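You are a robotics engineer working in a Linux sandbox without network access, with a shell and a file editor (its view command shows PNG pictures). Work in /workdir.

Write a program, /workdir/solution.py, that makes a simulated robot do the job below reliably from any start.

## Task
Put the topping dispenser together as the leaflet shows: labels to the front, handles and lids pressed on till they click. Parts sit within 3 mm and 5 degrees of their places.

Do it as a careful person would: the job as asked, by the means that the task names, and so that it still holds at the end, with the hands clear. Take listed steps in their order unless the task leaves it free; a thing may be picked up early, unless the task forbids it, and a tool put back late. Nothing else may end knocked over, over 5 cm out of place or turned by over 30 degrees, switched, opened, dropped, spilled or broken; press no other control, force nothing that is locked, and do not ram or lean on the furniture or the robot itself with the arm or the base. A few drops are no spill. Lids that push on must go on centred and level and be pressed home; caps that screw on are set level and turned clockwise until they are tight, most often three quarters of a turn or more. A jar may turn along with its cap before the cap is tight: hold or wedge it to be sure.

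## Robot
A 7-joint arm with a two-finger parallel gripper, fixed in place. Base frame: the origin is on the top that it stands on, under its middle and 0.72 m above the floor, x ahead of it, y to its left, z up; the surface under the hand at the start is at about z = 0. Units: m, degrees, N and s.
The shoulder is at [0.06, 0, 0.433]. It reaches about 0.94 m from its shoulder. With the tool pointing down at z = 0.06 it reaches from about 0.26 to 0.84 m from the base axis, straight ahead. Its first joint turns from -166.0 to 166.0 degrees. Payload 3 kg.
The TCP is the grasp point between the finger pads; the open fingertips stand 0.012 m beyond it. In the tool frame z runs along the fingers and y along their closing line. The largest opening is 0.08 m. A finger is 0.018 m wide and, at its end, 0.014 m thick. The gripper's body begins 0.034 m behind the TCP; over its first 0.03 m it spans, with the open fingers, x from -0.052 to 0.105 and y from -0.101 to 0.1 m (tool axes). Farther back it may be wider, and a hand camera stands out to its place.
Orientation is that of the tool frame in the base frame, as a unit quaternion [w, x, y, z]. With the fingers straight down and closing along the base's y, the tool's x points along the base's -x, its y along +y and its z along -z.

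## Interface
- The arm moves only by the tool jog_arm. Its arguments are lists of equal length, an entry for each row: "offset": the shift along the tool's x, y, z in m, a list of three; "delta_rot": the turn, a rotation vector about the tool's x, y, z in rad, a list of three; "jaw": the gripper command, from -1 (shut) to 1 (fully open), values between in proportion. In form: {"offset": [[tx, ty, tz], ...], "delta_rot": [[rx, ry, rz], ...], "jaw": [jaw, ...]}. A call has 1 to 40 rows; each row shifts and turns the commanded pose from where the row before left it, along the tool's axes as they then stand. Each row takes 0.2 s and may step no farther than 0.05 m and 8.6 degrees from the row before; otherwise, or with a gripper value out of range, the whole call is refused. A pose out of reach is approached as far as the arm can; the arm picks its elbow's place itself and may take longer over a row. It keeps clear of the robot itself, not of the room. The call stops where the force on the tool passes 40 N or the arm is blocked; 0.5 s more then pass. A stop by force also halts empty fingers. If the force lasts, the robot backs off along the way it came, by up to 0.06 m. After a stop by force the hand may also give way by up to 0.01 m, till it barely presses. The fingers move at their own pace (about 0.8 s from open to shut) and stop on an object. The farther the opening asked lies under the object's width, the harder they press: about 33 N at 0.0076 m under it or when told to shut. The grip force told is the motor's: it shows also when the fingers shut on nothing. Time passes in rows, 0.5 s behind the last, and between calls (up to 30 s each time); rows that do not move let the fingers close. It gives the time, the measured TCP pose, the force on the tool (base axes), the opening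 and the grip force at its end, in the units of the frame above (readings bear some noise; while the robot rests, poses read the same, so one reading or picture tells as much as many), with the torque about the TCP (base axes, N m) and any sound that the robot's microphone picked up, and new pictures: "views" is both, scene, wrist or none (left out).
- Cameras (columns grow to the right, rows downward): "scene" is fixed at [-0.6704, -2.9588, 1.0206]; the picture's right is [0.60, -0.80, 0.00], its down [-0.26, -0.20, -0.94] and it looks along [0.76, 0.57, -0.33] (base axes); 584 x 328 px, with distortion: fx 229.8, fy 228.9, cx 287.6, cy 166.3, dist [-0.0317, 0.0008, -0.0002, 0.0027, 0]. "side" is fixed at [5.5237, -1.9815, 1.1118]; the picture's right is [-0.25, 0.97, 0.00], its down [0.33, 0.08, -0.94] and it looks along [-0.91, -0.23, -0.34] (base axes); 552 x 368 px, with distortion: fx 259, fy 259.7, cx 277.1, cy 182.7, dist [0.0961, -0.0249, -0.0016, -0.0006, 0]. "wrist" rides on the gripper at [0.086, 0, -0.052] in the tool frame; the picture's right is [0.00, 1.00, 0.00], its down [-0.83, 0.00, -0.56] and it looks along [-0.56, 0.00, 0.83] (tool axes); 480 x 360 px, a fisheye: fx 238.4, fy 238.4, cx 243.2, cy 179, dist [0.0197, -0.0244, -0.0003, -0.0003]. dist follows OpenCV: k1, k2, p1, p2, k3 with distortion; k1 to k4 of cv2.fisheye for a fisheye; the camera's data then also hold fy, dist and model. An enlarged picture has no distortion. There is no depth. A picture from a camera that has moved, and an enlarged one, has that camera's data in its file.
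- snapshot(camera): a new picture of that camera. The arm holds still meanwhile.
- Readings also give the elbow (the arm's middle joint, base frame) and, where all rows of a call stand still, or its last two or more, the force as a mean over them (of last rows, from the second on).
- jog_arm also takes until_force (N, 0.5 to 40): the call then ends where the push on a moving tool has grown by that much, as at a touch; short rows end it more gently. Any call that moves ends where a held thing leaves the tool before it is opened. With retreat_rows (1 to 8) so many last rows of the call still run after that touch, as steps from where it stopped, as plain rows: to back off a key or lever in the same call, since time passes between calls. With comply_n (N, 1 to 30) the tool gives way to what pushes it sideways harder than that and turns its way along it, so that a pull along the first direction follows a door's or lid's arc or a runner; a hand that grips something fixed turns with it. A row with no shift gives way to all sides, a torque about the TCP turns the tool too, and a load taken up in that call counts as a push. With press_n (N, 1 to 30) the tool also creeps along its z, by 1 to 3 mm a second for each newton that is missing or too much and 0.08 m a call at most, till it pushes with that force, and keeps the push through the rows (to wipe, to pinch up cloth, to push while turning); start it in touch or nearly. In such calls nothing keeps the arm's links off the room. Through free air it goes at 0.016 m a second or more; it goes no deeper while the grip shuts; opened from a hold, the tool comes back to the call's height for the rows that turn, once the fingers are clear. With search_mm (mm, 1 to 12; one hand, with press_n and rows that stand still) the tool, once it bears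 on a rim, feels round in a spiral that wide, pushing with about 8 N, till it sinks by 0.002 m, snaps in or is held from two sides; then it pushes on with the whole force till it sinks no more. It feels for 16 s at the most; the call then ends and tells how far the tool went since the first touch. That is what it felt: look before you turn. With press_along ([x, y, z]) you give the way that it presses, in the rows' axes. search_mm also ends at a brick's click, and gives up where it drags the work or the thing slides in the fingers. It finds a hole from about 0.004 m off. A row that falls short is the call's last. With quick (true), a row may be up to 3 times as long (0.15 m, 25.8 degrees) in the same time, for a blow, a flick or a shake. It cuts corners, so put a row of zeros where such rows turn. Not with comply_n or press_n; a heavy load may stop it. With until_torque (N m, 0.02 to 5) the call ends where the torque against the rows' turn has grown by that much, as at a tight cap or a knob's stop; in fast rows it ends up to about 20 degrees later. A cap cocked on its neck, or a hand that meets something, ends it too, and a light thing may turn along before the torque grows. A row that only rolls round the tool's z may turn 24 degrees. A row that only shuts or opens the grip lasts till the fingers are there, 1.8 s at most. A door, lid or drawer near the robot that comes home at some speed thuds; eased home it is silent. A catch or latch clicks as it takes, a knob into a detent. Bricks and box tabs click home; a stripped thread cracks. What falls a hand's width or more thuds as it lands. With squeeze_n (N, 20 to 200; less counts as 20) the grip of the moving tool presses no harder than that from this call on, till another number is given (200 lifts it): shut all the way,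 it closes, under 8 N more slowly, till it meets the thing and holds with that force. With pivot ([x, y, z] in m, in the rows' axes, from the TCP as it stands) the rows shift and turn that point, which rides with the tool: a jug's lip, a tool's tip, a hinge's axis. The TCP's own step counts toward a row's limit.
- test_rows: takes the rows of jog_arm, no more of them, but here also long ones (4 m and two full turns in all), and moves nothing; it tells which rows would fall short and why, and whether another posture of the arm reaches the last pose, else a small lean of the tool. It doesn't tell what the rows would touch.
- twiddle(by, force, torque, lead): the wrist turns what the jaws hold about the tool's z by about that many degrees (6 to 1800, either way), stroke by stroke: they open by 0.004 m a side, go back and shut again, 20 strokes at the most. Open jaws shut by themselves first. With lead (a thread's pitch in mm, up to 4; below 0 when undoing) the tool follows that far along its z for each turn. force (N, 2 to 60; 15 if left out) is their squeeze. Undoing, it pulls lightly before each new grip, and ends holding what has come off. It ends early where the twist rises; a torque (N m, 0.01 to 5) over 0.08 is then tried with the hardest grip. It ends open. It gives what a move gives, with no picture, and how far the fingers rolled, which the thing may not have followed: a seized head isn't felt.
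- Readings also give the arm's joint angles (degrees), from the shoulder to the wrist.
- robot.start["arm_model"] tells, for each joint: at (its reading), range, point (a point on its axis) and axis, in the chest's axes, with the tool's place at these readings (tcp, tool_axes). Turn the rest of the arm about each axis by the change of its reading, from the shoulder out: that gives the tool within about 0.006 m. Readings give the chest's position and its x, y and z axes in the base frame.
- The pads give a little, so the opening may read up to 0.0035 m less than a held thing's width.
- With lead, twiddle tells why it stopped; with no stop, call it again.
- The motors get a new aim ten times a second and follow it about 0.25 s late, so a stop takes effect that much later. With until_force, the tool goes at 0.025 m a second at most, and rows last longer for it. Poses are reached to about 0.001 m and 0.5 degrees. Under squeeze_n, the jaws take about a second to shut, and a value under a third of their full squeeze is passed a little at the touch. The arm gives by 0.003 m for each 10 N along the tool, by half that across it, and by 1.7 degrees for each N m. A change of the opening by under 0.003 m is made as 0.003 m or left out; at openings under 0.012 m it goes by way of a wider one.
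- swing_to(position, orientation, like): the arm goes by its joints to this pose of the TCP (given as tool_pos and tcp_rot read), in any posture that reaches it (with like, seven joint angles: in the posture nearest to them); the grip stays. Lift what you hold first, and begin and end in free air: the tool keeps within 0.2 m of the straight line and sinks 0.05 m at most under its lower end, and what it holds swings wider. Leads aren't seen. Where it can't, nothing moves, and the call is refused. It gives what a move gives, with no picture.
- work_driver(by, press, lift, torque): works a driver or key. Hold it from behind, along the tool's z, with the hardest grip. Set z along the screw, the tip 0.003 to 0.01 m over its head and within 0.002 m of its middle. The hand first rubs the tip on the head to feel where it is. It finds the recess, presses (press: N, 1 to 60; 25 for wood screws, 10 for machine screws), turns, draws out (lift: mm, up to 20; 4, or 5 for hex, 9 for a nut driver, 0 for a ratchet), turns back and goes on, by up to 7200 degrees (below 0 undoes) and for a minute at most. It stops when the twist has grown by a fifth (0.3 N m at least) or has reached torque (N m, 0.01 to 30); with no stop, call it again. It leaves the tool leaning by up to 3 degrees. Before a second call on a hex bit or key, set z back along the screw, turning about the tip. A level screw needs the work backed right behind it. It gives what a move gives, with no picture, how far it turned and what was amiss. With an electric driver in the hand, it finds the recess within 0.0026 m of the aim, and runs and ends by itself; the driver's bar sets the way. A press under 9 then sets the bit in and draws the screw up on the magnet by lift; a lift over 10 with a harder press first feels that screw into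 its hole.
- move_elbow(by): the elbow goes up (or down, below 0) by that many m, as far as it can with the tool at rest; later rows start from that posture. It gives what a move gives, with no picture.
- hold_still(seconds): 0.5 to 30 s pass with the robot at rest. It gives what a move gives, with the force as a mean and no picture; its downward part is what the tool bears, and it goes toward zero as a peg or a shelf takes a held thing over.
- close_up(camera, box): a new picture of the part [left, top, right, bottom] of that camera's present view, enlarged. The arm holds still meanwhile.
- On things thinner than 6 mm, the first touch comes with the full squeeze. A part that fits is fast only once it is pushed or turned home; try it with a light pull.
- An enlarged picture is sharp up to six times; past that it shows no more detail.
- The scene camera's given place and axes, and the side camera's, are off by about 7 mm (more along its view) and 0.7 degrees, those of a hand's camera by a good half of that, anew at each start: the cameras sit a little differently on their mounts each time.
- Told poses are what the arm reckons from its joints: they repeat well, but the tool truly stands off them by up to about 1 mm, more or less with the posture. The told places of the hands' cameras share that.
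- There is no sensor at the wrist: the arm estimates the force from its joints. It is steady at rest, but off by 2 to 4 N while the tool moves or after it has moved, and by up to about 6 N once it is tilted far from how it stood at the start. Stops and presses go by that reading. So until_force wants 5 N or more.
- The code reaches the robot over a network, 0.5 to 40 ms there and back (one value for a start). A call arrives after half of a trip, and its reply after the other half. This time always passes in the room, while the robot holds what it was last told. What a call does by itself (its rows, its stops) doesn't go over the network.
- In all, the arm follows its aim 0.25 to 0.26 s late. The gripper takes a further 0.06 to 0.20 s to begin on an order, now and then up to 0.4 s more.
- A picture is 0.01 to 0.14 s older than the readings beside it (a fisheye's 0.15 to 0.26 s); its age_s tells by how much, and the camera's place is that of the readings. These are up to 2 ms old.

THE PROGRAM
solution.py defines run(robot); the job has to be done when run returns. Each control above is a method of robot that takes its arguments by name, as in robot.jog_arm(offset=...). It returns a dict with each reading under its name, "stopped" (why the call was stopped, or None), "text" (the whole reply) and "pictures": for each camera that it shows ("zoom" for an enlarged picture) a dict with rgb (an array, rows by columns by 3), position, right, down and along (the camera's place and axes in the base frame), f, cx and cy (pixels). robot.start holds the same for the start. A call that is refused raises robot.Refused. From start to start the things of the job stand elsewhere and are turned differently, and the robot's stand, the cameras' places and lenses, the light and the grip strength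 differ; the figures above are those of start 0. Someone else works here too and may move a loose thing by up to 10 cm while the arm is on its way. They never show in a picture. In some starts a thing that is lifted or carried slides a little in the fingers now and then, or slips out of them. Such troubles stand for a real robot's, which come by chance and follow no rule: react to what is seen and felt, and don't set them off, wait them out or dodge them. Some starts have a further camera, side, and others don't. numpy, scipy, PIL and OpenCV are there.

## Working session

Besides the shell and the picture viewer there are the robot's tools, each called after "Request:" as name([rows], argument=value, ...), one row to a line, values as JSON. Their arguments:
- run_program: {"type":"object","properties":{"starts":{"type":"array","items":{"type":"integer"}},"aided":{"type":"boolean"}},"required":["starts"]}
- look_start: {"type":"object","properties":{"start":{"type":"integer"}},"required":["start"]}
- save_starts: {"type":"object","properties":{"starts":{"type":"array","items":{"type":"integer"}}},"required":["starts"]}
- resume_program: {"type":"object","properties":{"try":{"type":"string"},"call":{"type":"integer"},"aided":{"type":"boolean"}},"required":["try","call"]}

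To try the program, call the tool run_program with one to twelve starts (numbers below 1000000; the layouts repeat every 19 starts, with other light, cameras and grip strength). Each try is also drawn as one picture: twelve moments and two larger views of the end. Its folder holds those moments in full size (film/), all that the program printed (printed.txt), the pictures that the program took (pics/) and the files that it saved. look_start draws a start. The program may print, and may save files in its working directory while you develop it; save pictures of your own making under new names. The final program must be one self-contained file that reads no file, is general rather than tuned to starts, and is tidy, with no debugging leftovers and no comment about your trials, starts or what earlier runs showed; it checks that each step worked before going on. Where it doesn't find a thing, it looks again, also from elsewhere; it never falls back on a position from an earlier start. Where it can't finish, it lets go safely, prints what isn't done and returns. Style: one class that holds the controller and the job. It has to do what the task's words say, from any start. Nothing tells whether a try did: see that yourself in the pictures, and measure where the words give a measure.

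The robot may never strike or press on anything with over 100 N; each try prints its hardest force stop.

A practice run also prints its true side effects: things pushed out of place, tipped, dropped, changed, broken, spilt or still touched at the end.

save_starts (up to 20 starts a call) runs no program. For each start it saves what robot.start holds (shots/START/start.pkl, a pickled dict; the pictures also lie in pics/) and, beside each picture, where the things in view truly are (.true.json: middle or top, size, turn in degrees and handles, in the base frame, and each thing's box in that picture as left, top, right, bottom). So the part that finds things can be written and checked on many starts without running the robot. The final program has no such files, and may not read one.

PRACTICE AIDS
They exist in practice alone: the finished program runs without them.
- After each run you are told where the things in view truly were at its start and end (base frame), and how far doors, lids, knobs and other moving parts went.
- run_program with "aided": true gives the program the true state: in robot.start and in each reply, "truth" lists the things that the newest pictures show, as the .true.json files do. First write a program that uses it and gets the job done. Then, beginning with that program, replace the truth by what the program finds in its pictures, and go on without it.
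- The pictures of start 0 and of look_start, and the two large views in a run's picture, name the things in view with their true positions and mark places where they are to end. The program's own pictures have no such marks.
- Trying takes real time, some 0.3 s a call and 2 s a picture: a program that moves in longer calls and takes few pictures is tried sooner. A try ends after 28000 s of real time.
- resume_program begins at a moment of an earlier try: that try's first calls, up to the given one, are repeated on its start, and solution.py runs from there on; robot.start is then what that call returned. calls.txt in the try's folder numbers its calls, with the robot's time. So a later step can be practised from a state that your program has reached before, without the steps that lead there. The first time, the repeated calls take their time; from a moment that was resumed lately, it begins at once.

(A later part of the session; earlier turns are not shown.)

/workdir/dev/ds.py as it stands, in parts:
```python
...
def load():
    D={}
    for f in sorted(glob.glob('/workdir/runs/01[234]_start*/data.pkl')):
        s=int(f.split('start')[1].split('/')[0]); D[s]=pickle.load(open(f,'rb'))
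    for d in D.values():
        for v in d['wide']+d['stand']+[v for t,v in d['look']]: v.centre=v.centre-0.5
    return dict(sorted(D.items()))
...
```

```bash
cd /workdir && cat dev/t13.py dev/ds.py dev/exp1.py; cat runs/021_start18/log.txt | cut -c1-200 | tail -30
```

```text
from t10 import *
from maps import drawmap
from scipy.spatial import ConvexHull
ims=[]
for s in ([int(a) for a in sys.argv[1:]] or D):
    j=world(s); out=[]; t0=time.time()
    j.table=ConvexHull([t.pose[:2,3] for t in j.things if t.kind!='leaflet']).equations
    for k in j.PARTS:
        order=sorted((0,1),key=lambda sl:j.to_polar(j.stand.pose@j.shift(0.1*sl-0.05)@j.DOWN)[0])
        for slot in order:
            for n in range(6):
                try: p=j.plan(k,slot)
                except RuntimeError as e:
                    out.append('FAIL '+k); part=j.loose(k)[0]; part.pose=j.goal(k,slot); part.slot=slot; break
                if p.slot is None:
                    p.part.pose=j.rested(p.part.kind,p.tool@p.grasp.grip); out.append('mv-%s %d/%.0f'%(p.part.kind[:2],p.grasp.tilt,p.cost))
                else:
                    p.part.pose=p.tool@p.grasp.grip; p.part.slot=slot; out.append('%s %d/%.0f'%(k[:2].upper(),p.grasp.tilt,p.cost)); break
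            else:
                out.append('LOOP '+k); part=j.loose(k)[0]; part.pose=j.goal(k,slot); part.slot=slot
    print(s,' | '.join(out),'%.0fs'%(time.time()-t0),flush=True)
import pickle,glob,numpy as np
def load():
    D={}
    for f in sorted(glob.glob('/workdir/runs/01[234]_start*/data.pkl')):
        s=int(f.split('start')[1].split('/')[0]); D[s]=pickle.load(open(f,'rb'))
    for d in D.values():
        for v in d['wide']+d['stand']+[v for t,v in d['look']]: v.centre=v.centre-0.5
    return dict(sorted(D.items()))
def sheet(ims,out,cols,size=None,labels=None):
    import cv2
    if size: ims=[cv2.resize(i,(int(i.shape[1]*size/max(i.shape[:2])),int(i.shape[0]*size/max(i.shape[:2]))),interpolation=cv2.INTER_AREA) for i in ims]
    w=max(i.shape[1] for i in ims);h=max(i.shape[0] for i in ims)
    W=np.zeros((h*((len(ims)+cols-1)//cols),w*cols,3),'uint8')
    for k,i in enumerate(ims):
        if i.ndim==2: i=np.dstack([i]*3)
        i=np.ascontiguousarray(i)
        if labels: cv2.putText(i,str(labels[k]),(3,14),0,0.45,(255,255,0),1)
        W[h*(k//cols):h*(k//cols)+i.shape[0],w*(k%cols):w*(k%cols)+i.shape[1]]=i
    cv2.imwrite(out,W[:,:,::-1])
def run(robot):
    j=DispenserJob(_Spy(robot))
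    def st(tag,goal):
        a,room=j.postures([goal])
        j.log(tag,np.round(j.reading['joint angles']),'ik',np.degrees(a[0]).round(),room.round(),'err',j.delta(goal,j.tool),str(j.reading['stopped'])[:60])
    j.log(np.degrees(j.joint_range))
    j.jog(j.arc(j.tool,j.from_polar([0.45,-10,0.4,0,0,0])),rest=3)
    P=[[0.45,60,0.4,0,0,0],[0.35,-60,0.35,150,0,20],[0.6,-80,0.2,-80,0,-25],[0.4,-70,0.13,0,0,0],[0.284,-70,0.13,-11,15,-10],[0.284,-70,0.13,-11,0,0],[0.36,-70,0.2,140,15,20],[0.231,-70,0.134,136,15,20],[0.36,-70,0.2,172,15,10],[0.29,-70,0.134,172,15,10],[0.36,-70,0.2,-46,0,10],[0.23,-70,0.134,-46,0,10],[0.25,-70,0.134,0,0,0],[0.25,-70,0.134,0,0,10],[0.25,-70,0.134,0,0,-10],[0.23,-70,0.134,0,0,-20]]
    for p in P:
        g=j.from_polar(p); j.log('GOAL',p)
        j.jog(j.arc(j.tool,g),rest=3); st('  jog ',g)
        try:
            j.note(robot.move_elbow(by=0.3)); st('  elb ',g)
        except robot.Refused as e: j.log('refused',e)
    j.log(j.reading['text'])
  37   65 GOAL (0.36 -70 0.2 -46 0 10)
  43   76   jog  [-99.00 1.00 28.00 159.00 13.00 28.00 33.00] ik [-71.00 1.00 0 158.00 15.00 28.00 32.00] [44.00] err [-0.1 0.7 -0.3 -0.3 0.2 -0.2] None
  44   76   elb  [-99.00 1.00 28.00 159.00 13.00 28.00 33.00] ik [-71.00 1.00 0 158.00 15.00 28.00 32.00] [44.00] err [-0.1 0.7 -0.3 -0.3 0.2 -0.2] None
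  44   76 GOAL (0.23 -70 0.134 -46 0 10)
  46   79   jog  [-58.00 6.00 -1.00 174.00 56.00 10.00 0] ik [-70.00 7.00 10.00 174.00 55.00 9.00 1.00] [14.00] err [0.7 -0.6 0.3 0.2 0.1 0.3] None
  46   80   elb  [-58.00 6.00 -1.00 174.00 56.00 10.00 0] ik [-70.00 7.00 10.00 174.00 55.00 9.00 1.00] [14.00] err [0.7 -0.6 0.3 0.2 0.1 0.3] None
  46   80 GOAL (0.25 -70 0.134 0 0 0)
  49   83   jog  [-69.00 12.00 18.00 169.00 79.00 -3.00 -60.00] ik [-70.00 9.00 -0 179.00 0 -8.00 0] [5.00] err [-0.6 0 0.5 0.2 -0.1 -0.2] None
  49   84   elb  [-69.00 12.00 18.00 169.00 79.00 -3.00 -60.00] ik [-70.00 9.00 -0 179.00 0 -8.00 0] [5.00] err [-0.6 0 0.5 0.2 -0.1 -0.2] None
  49   84 GOAL (0.25 -70 0.134 0 0 10)
  50   86   jog  [-31.00 9.00 -29.00 172.00 31.00 11.00 -20.00] ik [-70.00 7.00 -0 174.00 -0 10.00 0] [15.00] err [0.1 0.5 -0.2 -0.2 0.1 0] None
  51   87   elb  [-31.00 9.00 -29.00 172.00 31.00 11.00 -20.00] ik [-70.00 7.00 -0 174.00 -0 10.00 0] [15.00] err [0.1 0.5 -0.2 -0.2 0.1 0] None
  51   87 GOAL (0.25 -70 0.134 0 0 -10)
  53   90   jog  [-1.00 19.00 -46.00 165.00 129.00 12.00 -103.00] ik [-70.00 16.00 -0 181.00 0 -28.00 0] [-1.00] err [0.2 -0.5 -0.6 0.2 -0.2 -0] None
  53   91   elb  [-17.00 16.00 -34.00 163.00 136.00 8.00 -114.00] ik [-70.00 16.00 -0 181.00 0 -28.00 0] [-1.00] err [0.1 -0.7 -0.6 0.1 -0.1 -0] None
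  53   91 GOAL (0.23 -70 0.134 0 0 -20)
  54   92   jog  [-6.00 16.00 -46.00 165.00 151.00 13.00 -129.00] ik [-70.00 28.00 -0 181.00 0 -33.00 0] [-1.00] err [3.30 -9.20 0.2 4.40 1.60 -0.1] None
  55   93   elb  [-30.00 13.00 -29.00 163.00 162.00 10.00 -150.00] ik [-70.00 28.00 -0 181.00 0 -33.00 0] [-1.00] err [3.10 -9.50 0.3 4.50 1.70 -0.1] None
  55   93 clock: 92.9
tool_pos: [0.1418, -0.2257, 0.1343]
tcp_rot: [0.108, 0.569, 0.811, -0.076]
wrist_force: [-1.3, 1.1, -0.3]
wrist_torque: [-0.16, -0.05, -0.02]
grip_width: 0.0799
gripper_force: 0.0
joint angles: [-29.7, 12.7, -29.3, 163.1, 162.1, 9.6, -149.5]
elbow: [0.161, -0.104, 0.725]
out of reach, approached as far as the arm can: row 1
chest position: [0.0, -0.0001, 0.4332]
chest axes: [[1.0, 0.0, 0.0], [0.0, 1.0, 0.0], [0.0, 0.0, 1.0]]
```

```bash
cd /workdir && cat runs/021_start18/log.txt | cut -c1-200 | head -32; cat dev/t10.py dev/maps.py | head -70; python3 - <<'E'
import glob,json,numpy as np
for s in range(19):
    t=json.load(open(glob.glob('/workdir/shots/%d/pics/*scene.true.json'%s)[0]))['things']
    st=[u for u in t if 'stand' in u['name']]
    print(s,[(np.round(u['centre'][:2],2).tolist(),round(float(np.hypot(u['centre'][0]-0.06,u['centre'][1])),2),u['yaw']) for u in st], sorted(set(u['name'] for u in t)-{'dispenser stand','chute','paddle wheel','green hopper','orange hopper','dispenser handle','hopper lid'}))
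E
```

```text
   0    0 [-164.00 164.00 -99.00 99.00 -164.00 164.00 6.00 181.00 -164.00 164.00 -33.00 179.00 -209.00 119.00]
   4    6 GOAL (0.45 60 0.4 0 0 0)
   7   12   jog  [78.00 -16.00 -18.00 140.00 -6.00 55.00 4.00] ik [60.00 -15.00 0 140.00 -0 55.00 0] [59.00] err [1.20 -0.4 1.40 0.2 -0.1 0.1] None
   7   12   elb  [78.00 -16.00 -18.00 140.00 -6.00 55.00 4.00] ik [60.00 -15.00 0 140.00 -0 55.00 0] [59.00] err [1.20 -0.4 1.40 0.2 -0.1 0.1] None
   7   12 GOAL (0.35 -60 0.35 150 0 20)
  11   20   jog  [-0 -66.00 -59.00 165.00 -74.00 70.00 -97.00] ik [-64.00 -37.00 7.00 172.00 -13.00 29.00 -137.00] [19.00] err [-2.40 0.5 0.7 0.2 0 -0.4] None
  12   22   elb  [-40.00 -39.00 -22.00 170.00 -42.00 37.00 -117.00] ik [-64.00 -37.00 7.00 172.00 -13.00 29.00 -137.00] [19.00] err [-2.40 0.6 0.6 0.2 0 -0.4] None
  12   22 GOAL (0.6 -80 0.2 -80 0 -25)
  19   34   jog  [-23.00 46.00 -53.00 117.00 18.00 34.00 78.00] ik [-64.00 29.00 -12.00 116.00 -33.00 37.00 112.00] [4.00] err [1.10 -0.9 1.40 0.1 0.4 0.4] None
  19   35   elb  [-49.00 32.00 -27.00 117.00 -20.00 34.00 104.00] ik [-64.00 29.00 -12.00 116.00 -33.00 37.00 112.00] [4.00] err [1.40 -1.10 0.9 -0 0.2 0.3] None
  19   35 GOAL (0.4 -70 0.13 0 0 0)
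  22   40   jog  [-90.00 20.00 13.00 152.00 -28.00 9.00 21.00] ik [-70.00 19.00 -0 154.00 -0 8.00 0] [41.00] err [0.2 -0.5 -0.7 -0 -0.3 -0] None
  23   41   elb  [-90.00 20.00 13.00 152.00 -28.00 9.00 21.00] ik [-70.00 19.00 -0 154.00 -0 8.00 0] [41.00] err [0.2 -0.5 -0.6 -0.2 -0.3 -0] None
  23   41 GOAL (0.284 -70 0.13 -11 15 -10)
  24   43   jog  [-87.00 22.00 -5.00 174.00 -40.00 -29.00 27.00] ik [-54.00 12.00 -8.00 161.00 122.00 15.00 -102.00] [39.00] err [0.2 0.4 0.5 -0.1 0.4 -0.1] None
  25   44   elb  [-87.00 22.00 -5.00 174.00 -40.00 -29.00 27.00] ik [-54.00 12.00 -8.00 161.00 122.00 15.00 -102.00] [39.00] err [0.2 0.3 0.5 -0 0.4 -0.1] None
  25   44 GOAL (0.284 -70 0.13 -11 0 0)
  26   46   jog  [-70.00 12.00 -8.00 172.00 -27.00 -4.00 30.00] ik [-70.00 11.00 -0 173.00 0 -5.00 11.00] [16.00] err [-0.3 -0 0 0.1 -0.2 0.1] None
  27   47   elb  [-70.00 12.00 -8.00 172.00 -27.00 -4.00 30.00] ik [-70.00 11.00 -0 173.00 0 -5.00 11.00] [16.00] err [-0.3 0.1 -0.1 0.1 -0.2 0.1] None
  27   47 GOAL (0.36 -70 0.2 140 15 20)
  31   54   jog  [-108.00 1.00 41.00 159.00 -61.00 29.00 -80.00] ik [-67.00 1.00 -0 160.00 -60.00 29.00 -81.00] [43.00] err [0.5 -0 -0.1 0.1 -0.2 -0.1] None
  31   55   elb  [-108.00 1.00 41.00 159.00 -61.00 29.00 -80.00] ik [-67.00 1.00 -0 160.00 -60.00 29.00 -81.00] [43.00] err [0.5 -0 -0.1 0.1 -0.2 -0.1] None
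  31   55 GOAL (0.231 -70 0.134 136 15 20)
  33   58   jog  [-101.00 8.00 32.00 171.00 -93.00 29.00 -44.00] ik [-67.00 6.00 -1.00 171.00 -91.00 25.00 -44.00] [21.00] err [-0.3 -0.2 0.1 -0.1 0.1 0.1] None
  34   59   elb  [-101.00 8.00 32.00 171.00 -93.00 29.00 -44.00] ik [-67.00 6.00 -1.00 171.00 -91.00 25.00 -44.00] [21.00] err [-0.3 -0.3 0.1 -0.1 0.1 0.1] None
  34   59 GOAL (0.36 -70 0.2 172 15 10)
  35   61   jog  [-102.00 0 29.00 162.00 -60.00 18.00 -117.00] ik [-73.00 0 0 162.00 -60.00 18.00 -117.00] [38.00] err [-0.2 -0.2 -0.8 0.1 -0 0.1] None
  36   62   elb  [-102.00 0 29.00 162.00 -60.00 18.00 -117.00] ik [-73.00 0 0 162.00 -60.00 18.00 -117.00] [38.00] err [-0.2 -0.2 -0.9 0.1 -0 0.1] None
  36   62 GOAL (0.29 -70 0.134 172 15 10)
  37   64   jog  [-101.00 12.00 24.00 163.00 -101.00 20.00 -80.00] ik [-75.00 11.00 -0 162.00 -100.00 15.00 -78.00] [37.00] err [0 0.1 0.9 -0.1 -0.1 -0.1] None
  37   65   elb  [-101.00 12.00 24.00 163.00 -101.00 20.00 -80.00] ik [-75.00 11.00 -0 162.00 -100.00 15.00 -78.00] [37.00] err [0 0.1 0.9 -0.1 -0.1 -0.1] None
  37   65 GOAL (0.36 -70 0.2 -46 0 10)
from off import *
import pickle
D=load()
LEAF={7:(0.041,0.52,85),14:(0.033,0.474,85),16:(0.031,0.468,84),17:(0.074,0.525,93),2:(0.05,0.46,90),11:(0.03,0.46,90),13:(0.03,0.46,90),15:(0.06,0.47,90)}
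Job.find_label=lambda self,h:True
def world(s):
    d=D[s]; j=job(d)
    for t in d['truth']:
        k=KIND.get(t['name'])
        if not k: continue
        P=tpose(j,t)
        if k=='handle': P=P@j.shift(z=0.01)@j.turn('x',-90)
        j.things.append(j.thing(k,t['name'].split()[0],P))
        if k=='stand': j.stand=j.things[-1]
    if not any(t.kind=='leaflet' for t in j.things): j.things.append(j.thing('leaflet',None,j.shift(*LEAF[s][:2])@j.turn('z',LEAF[s][2])))
    return j
if __name__=='__main__':
  for s in D:
    j=world(s); placed={}; out=[]; t0=time.time()
    for k,spec in j.PARTS.items():
        for slot in (0,1):
            mate=j.stand.pose@j.shift(0.1*slot-0.05) if k=='chute' else placed[spec.onto,slot].pose
            goal=mate@j.shift(*np.array(spec.place)*MM)
            c=[t for t in j.things if t.kind==k and t.slot is None and (k!='hopper' or t.colour==('green','orange')[slot])]
            if k=='handle':
                p=c[0]; gs=j.grasps(k,j.shift(0.5,0,0.016),(-30,-20,-10,0,10,20,30)); cs=j.seat_strain(p,goal,gs)[0].min(1)+[abs(g.tilt)/2 for g in gs]; g,cost=gs[cs.argmin()],cs.min()
            else:
                pl=[j.plan_direct(p,goal) for p in c]; i=np.argmin([x[1] for x in pl]); p=c[i]; g,cost=pl[i]
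            out.append('%s %s/%.0f'%(k[:2],g.tilt if g else '-',cost))
            p.pose=goal; p.slot=slot; placed[k,slot]=p
    print(s,' | '.join(out),'%.0fs'%(time.time()-t0))
from t10 import *
def drawmap(j,truth=None,size=420):
    im=np.full((size,size,3),235,'uint8')
    sc=size/1.5
    def px(p): return np.c_[size/2-p[:,1]*sc, size*0.68-p[:,0]*sc]
    col={'stand':(120,120,120),'leaflet':(60,60,220),'robot':(0,0,0),'chute':(20,20,20),'wheel':(220,0,0),'handle':(0,180,180),'lid':(150,0,150)}
    for r in (0.3,0.5,0.7): cv2.circle(im,tuple(int(v) for v in px(j.shoulder[None])[0]),int(r*sc),(200,200,200),1)
    for t in j.things:
        c=col.get(t.kind) or ((0,160,0) if t.colour=='green' else (255,140,0))
        for row in j.BOUNDS[t.kind]:
            P=j.apply(t.pose@j.turn('x',row[6]),j.block(row[0:2],row[2:4],row[4:6])*MM)
            cv2.polylines(im,[cv2.convexHull(np.rint(px(P)).astype(np.int32))],True,c,1,cv2.LINE_AA)
        if t.kind in('stand','wheel','hopper'):
            P=px(j.apply(t.pose,np.array([[0,0,0],[0,-0.1 if t.kind=='stand' else -0.05,0]])));cv2.line(im,tuple(int(v) for v in P[0]),tuple(int(v) for v in P[1]),c,1)
    if truth:
        for t in truth:
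            if t['name'] not in KIND:
                p=px(np.array([t['centre']]))[0]; cv2.putText(im,t['name'][:9],(int(p[0]),int(p[1])),0,0.3,(90,60,0),1)
    return im
if __name__=='__main__':
    ims=[drawmap(world(s),D[s]['truth']) for s in D]
    sheet(ims[:10],'/tmp/m1.png',4,labels=list(D)[:10]); sheet(ims[10:],'/tmp/m2.png',4,labels=list(D)[10:])
    print(set(t['name'] for s in D for t in D[s]['truth']))
    print(D[0]['truth'][:3])
0 [([0.33, -0.17], 0.32, 163.0)] []
1 [([0.27, -0.19], 0.28, 138.0)] []
2 [([0.34, 0.25], 0.37, -64.0)] []
3 [([0.38, 0.24], 0.39, 115.0)] ['leaflet']
4 [([0.37, 0.28], 0.42, -99.0)] ['leaflet']
5 [([0.24, 0.36], 0.4, 105.0)] ['apple juice pack', 'leaflet']
6 [([0.38, -0.0], 0.32, -133.0)] ['leaflet']
7 [([0.26, 0.26], 0.33, -102.0)] []
8 [([0.31, 0.51], 0.57, 1.0)] ['apple juice pack', 'leaflet']
9 [([0.29, 0.32], 0.39, -82.0)] ['leaflet']
10 [([0.33, 0.21], 0.34, 94.0)] ['leaflet']
11 [([0.35, 0.33], 0.44, 111.0)] []
12 [([0.45, -0.04], 0.4, 128.0)] []
13 [([0.29, 0.25], 0.34, 91.0)] []
14 [([0.25, 0.25], 0.31, 79.0)] []
15 [([0.34, 0.21], 0.34, 140.0)] []
16 [([0.28, 0.25], 0.33, 178.0)] []
17 [([0.31, 0.26], 0.36, 83.0)] []
18 [([0.28, 0.22], 0.31, -33.0)] ['leaflet']
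```

```bash
cd /workdir && python3 dev/maps.py >/dev/null; python3 - <<'E'
import cv2,numpy as np
a=cv2.imread('/tmp/m1.png');b=cv2.imread('/tmp/m2.png')
im=np.vstack([a,b]); cv2.imwrite('/tmp/a.png',cv2.resize(im,None,fx=0.8,fy=0.8,interpolation=cv2.INTER_AREA))
E
```

```text
(no output)
```

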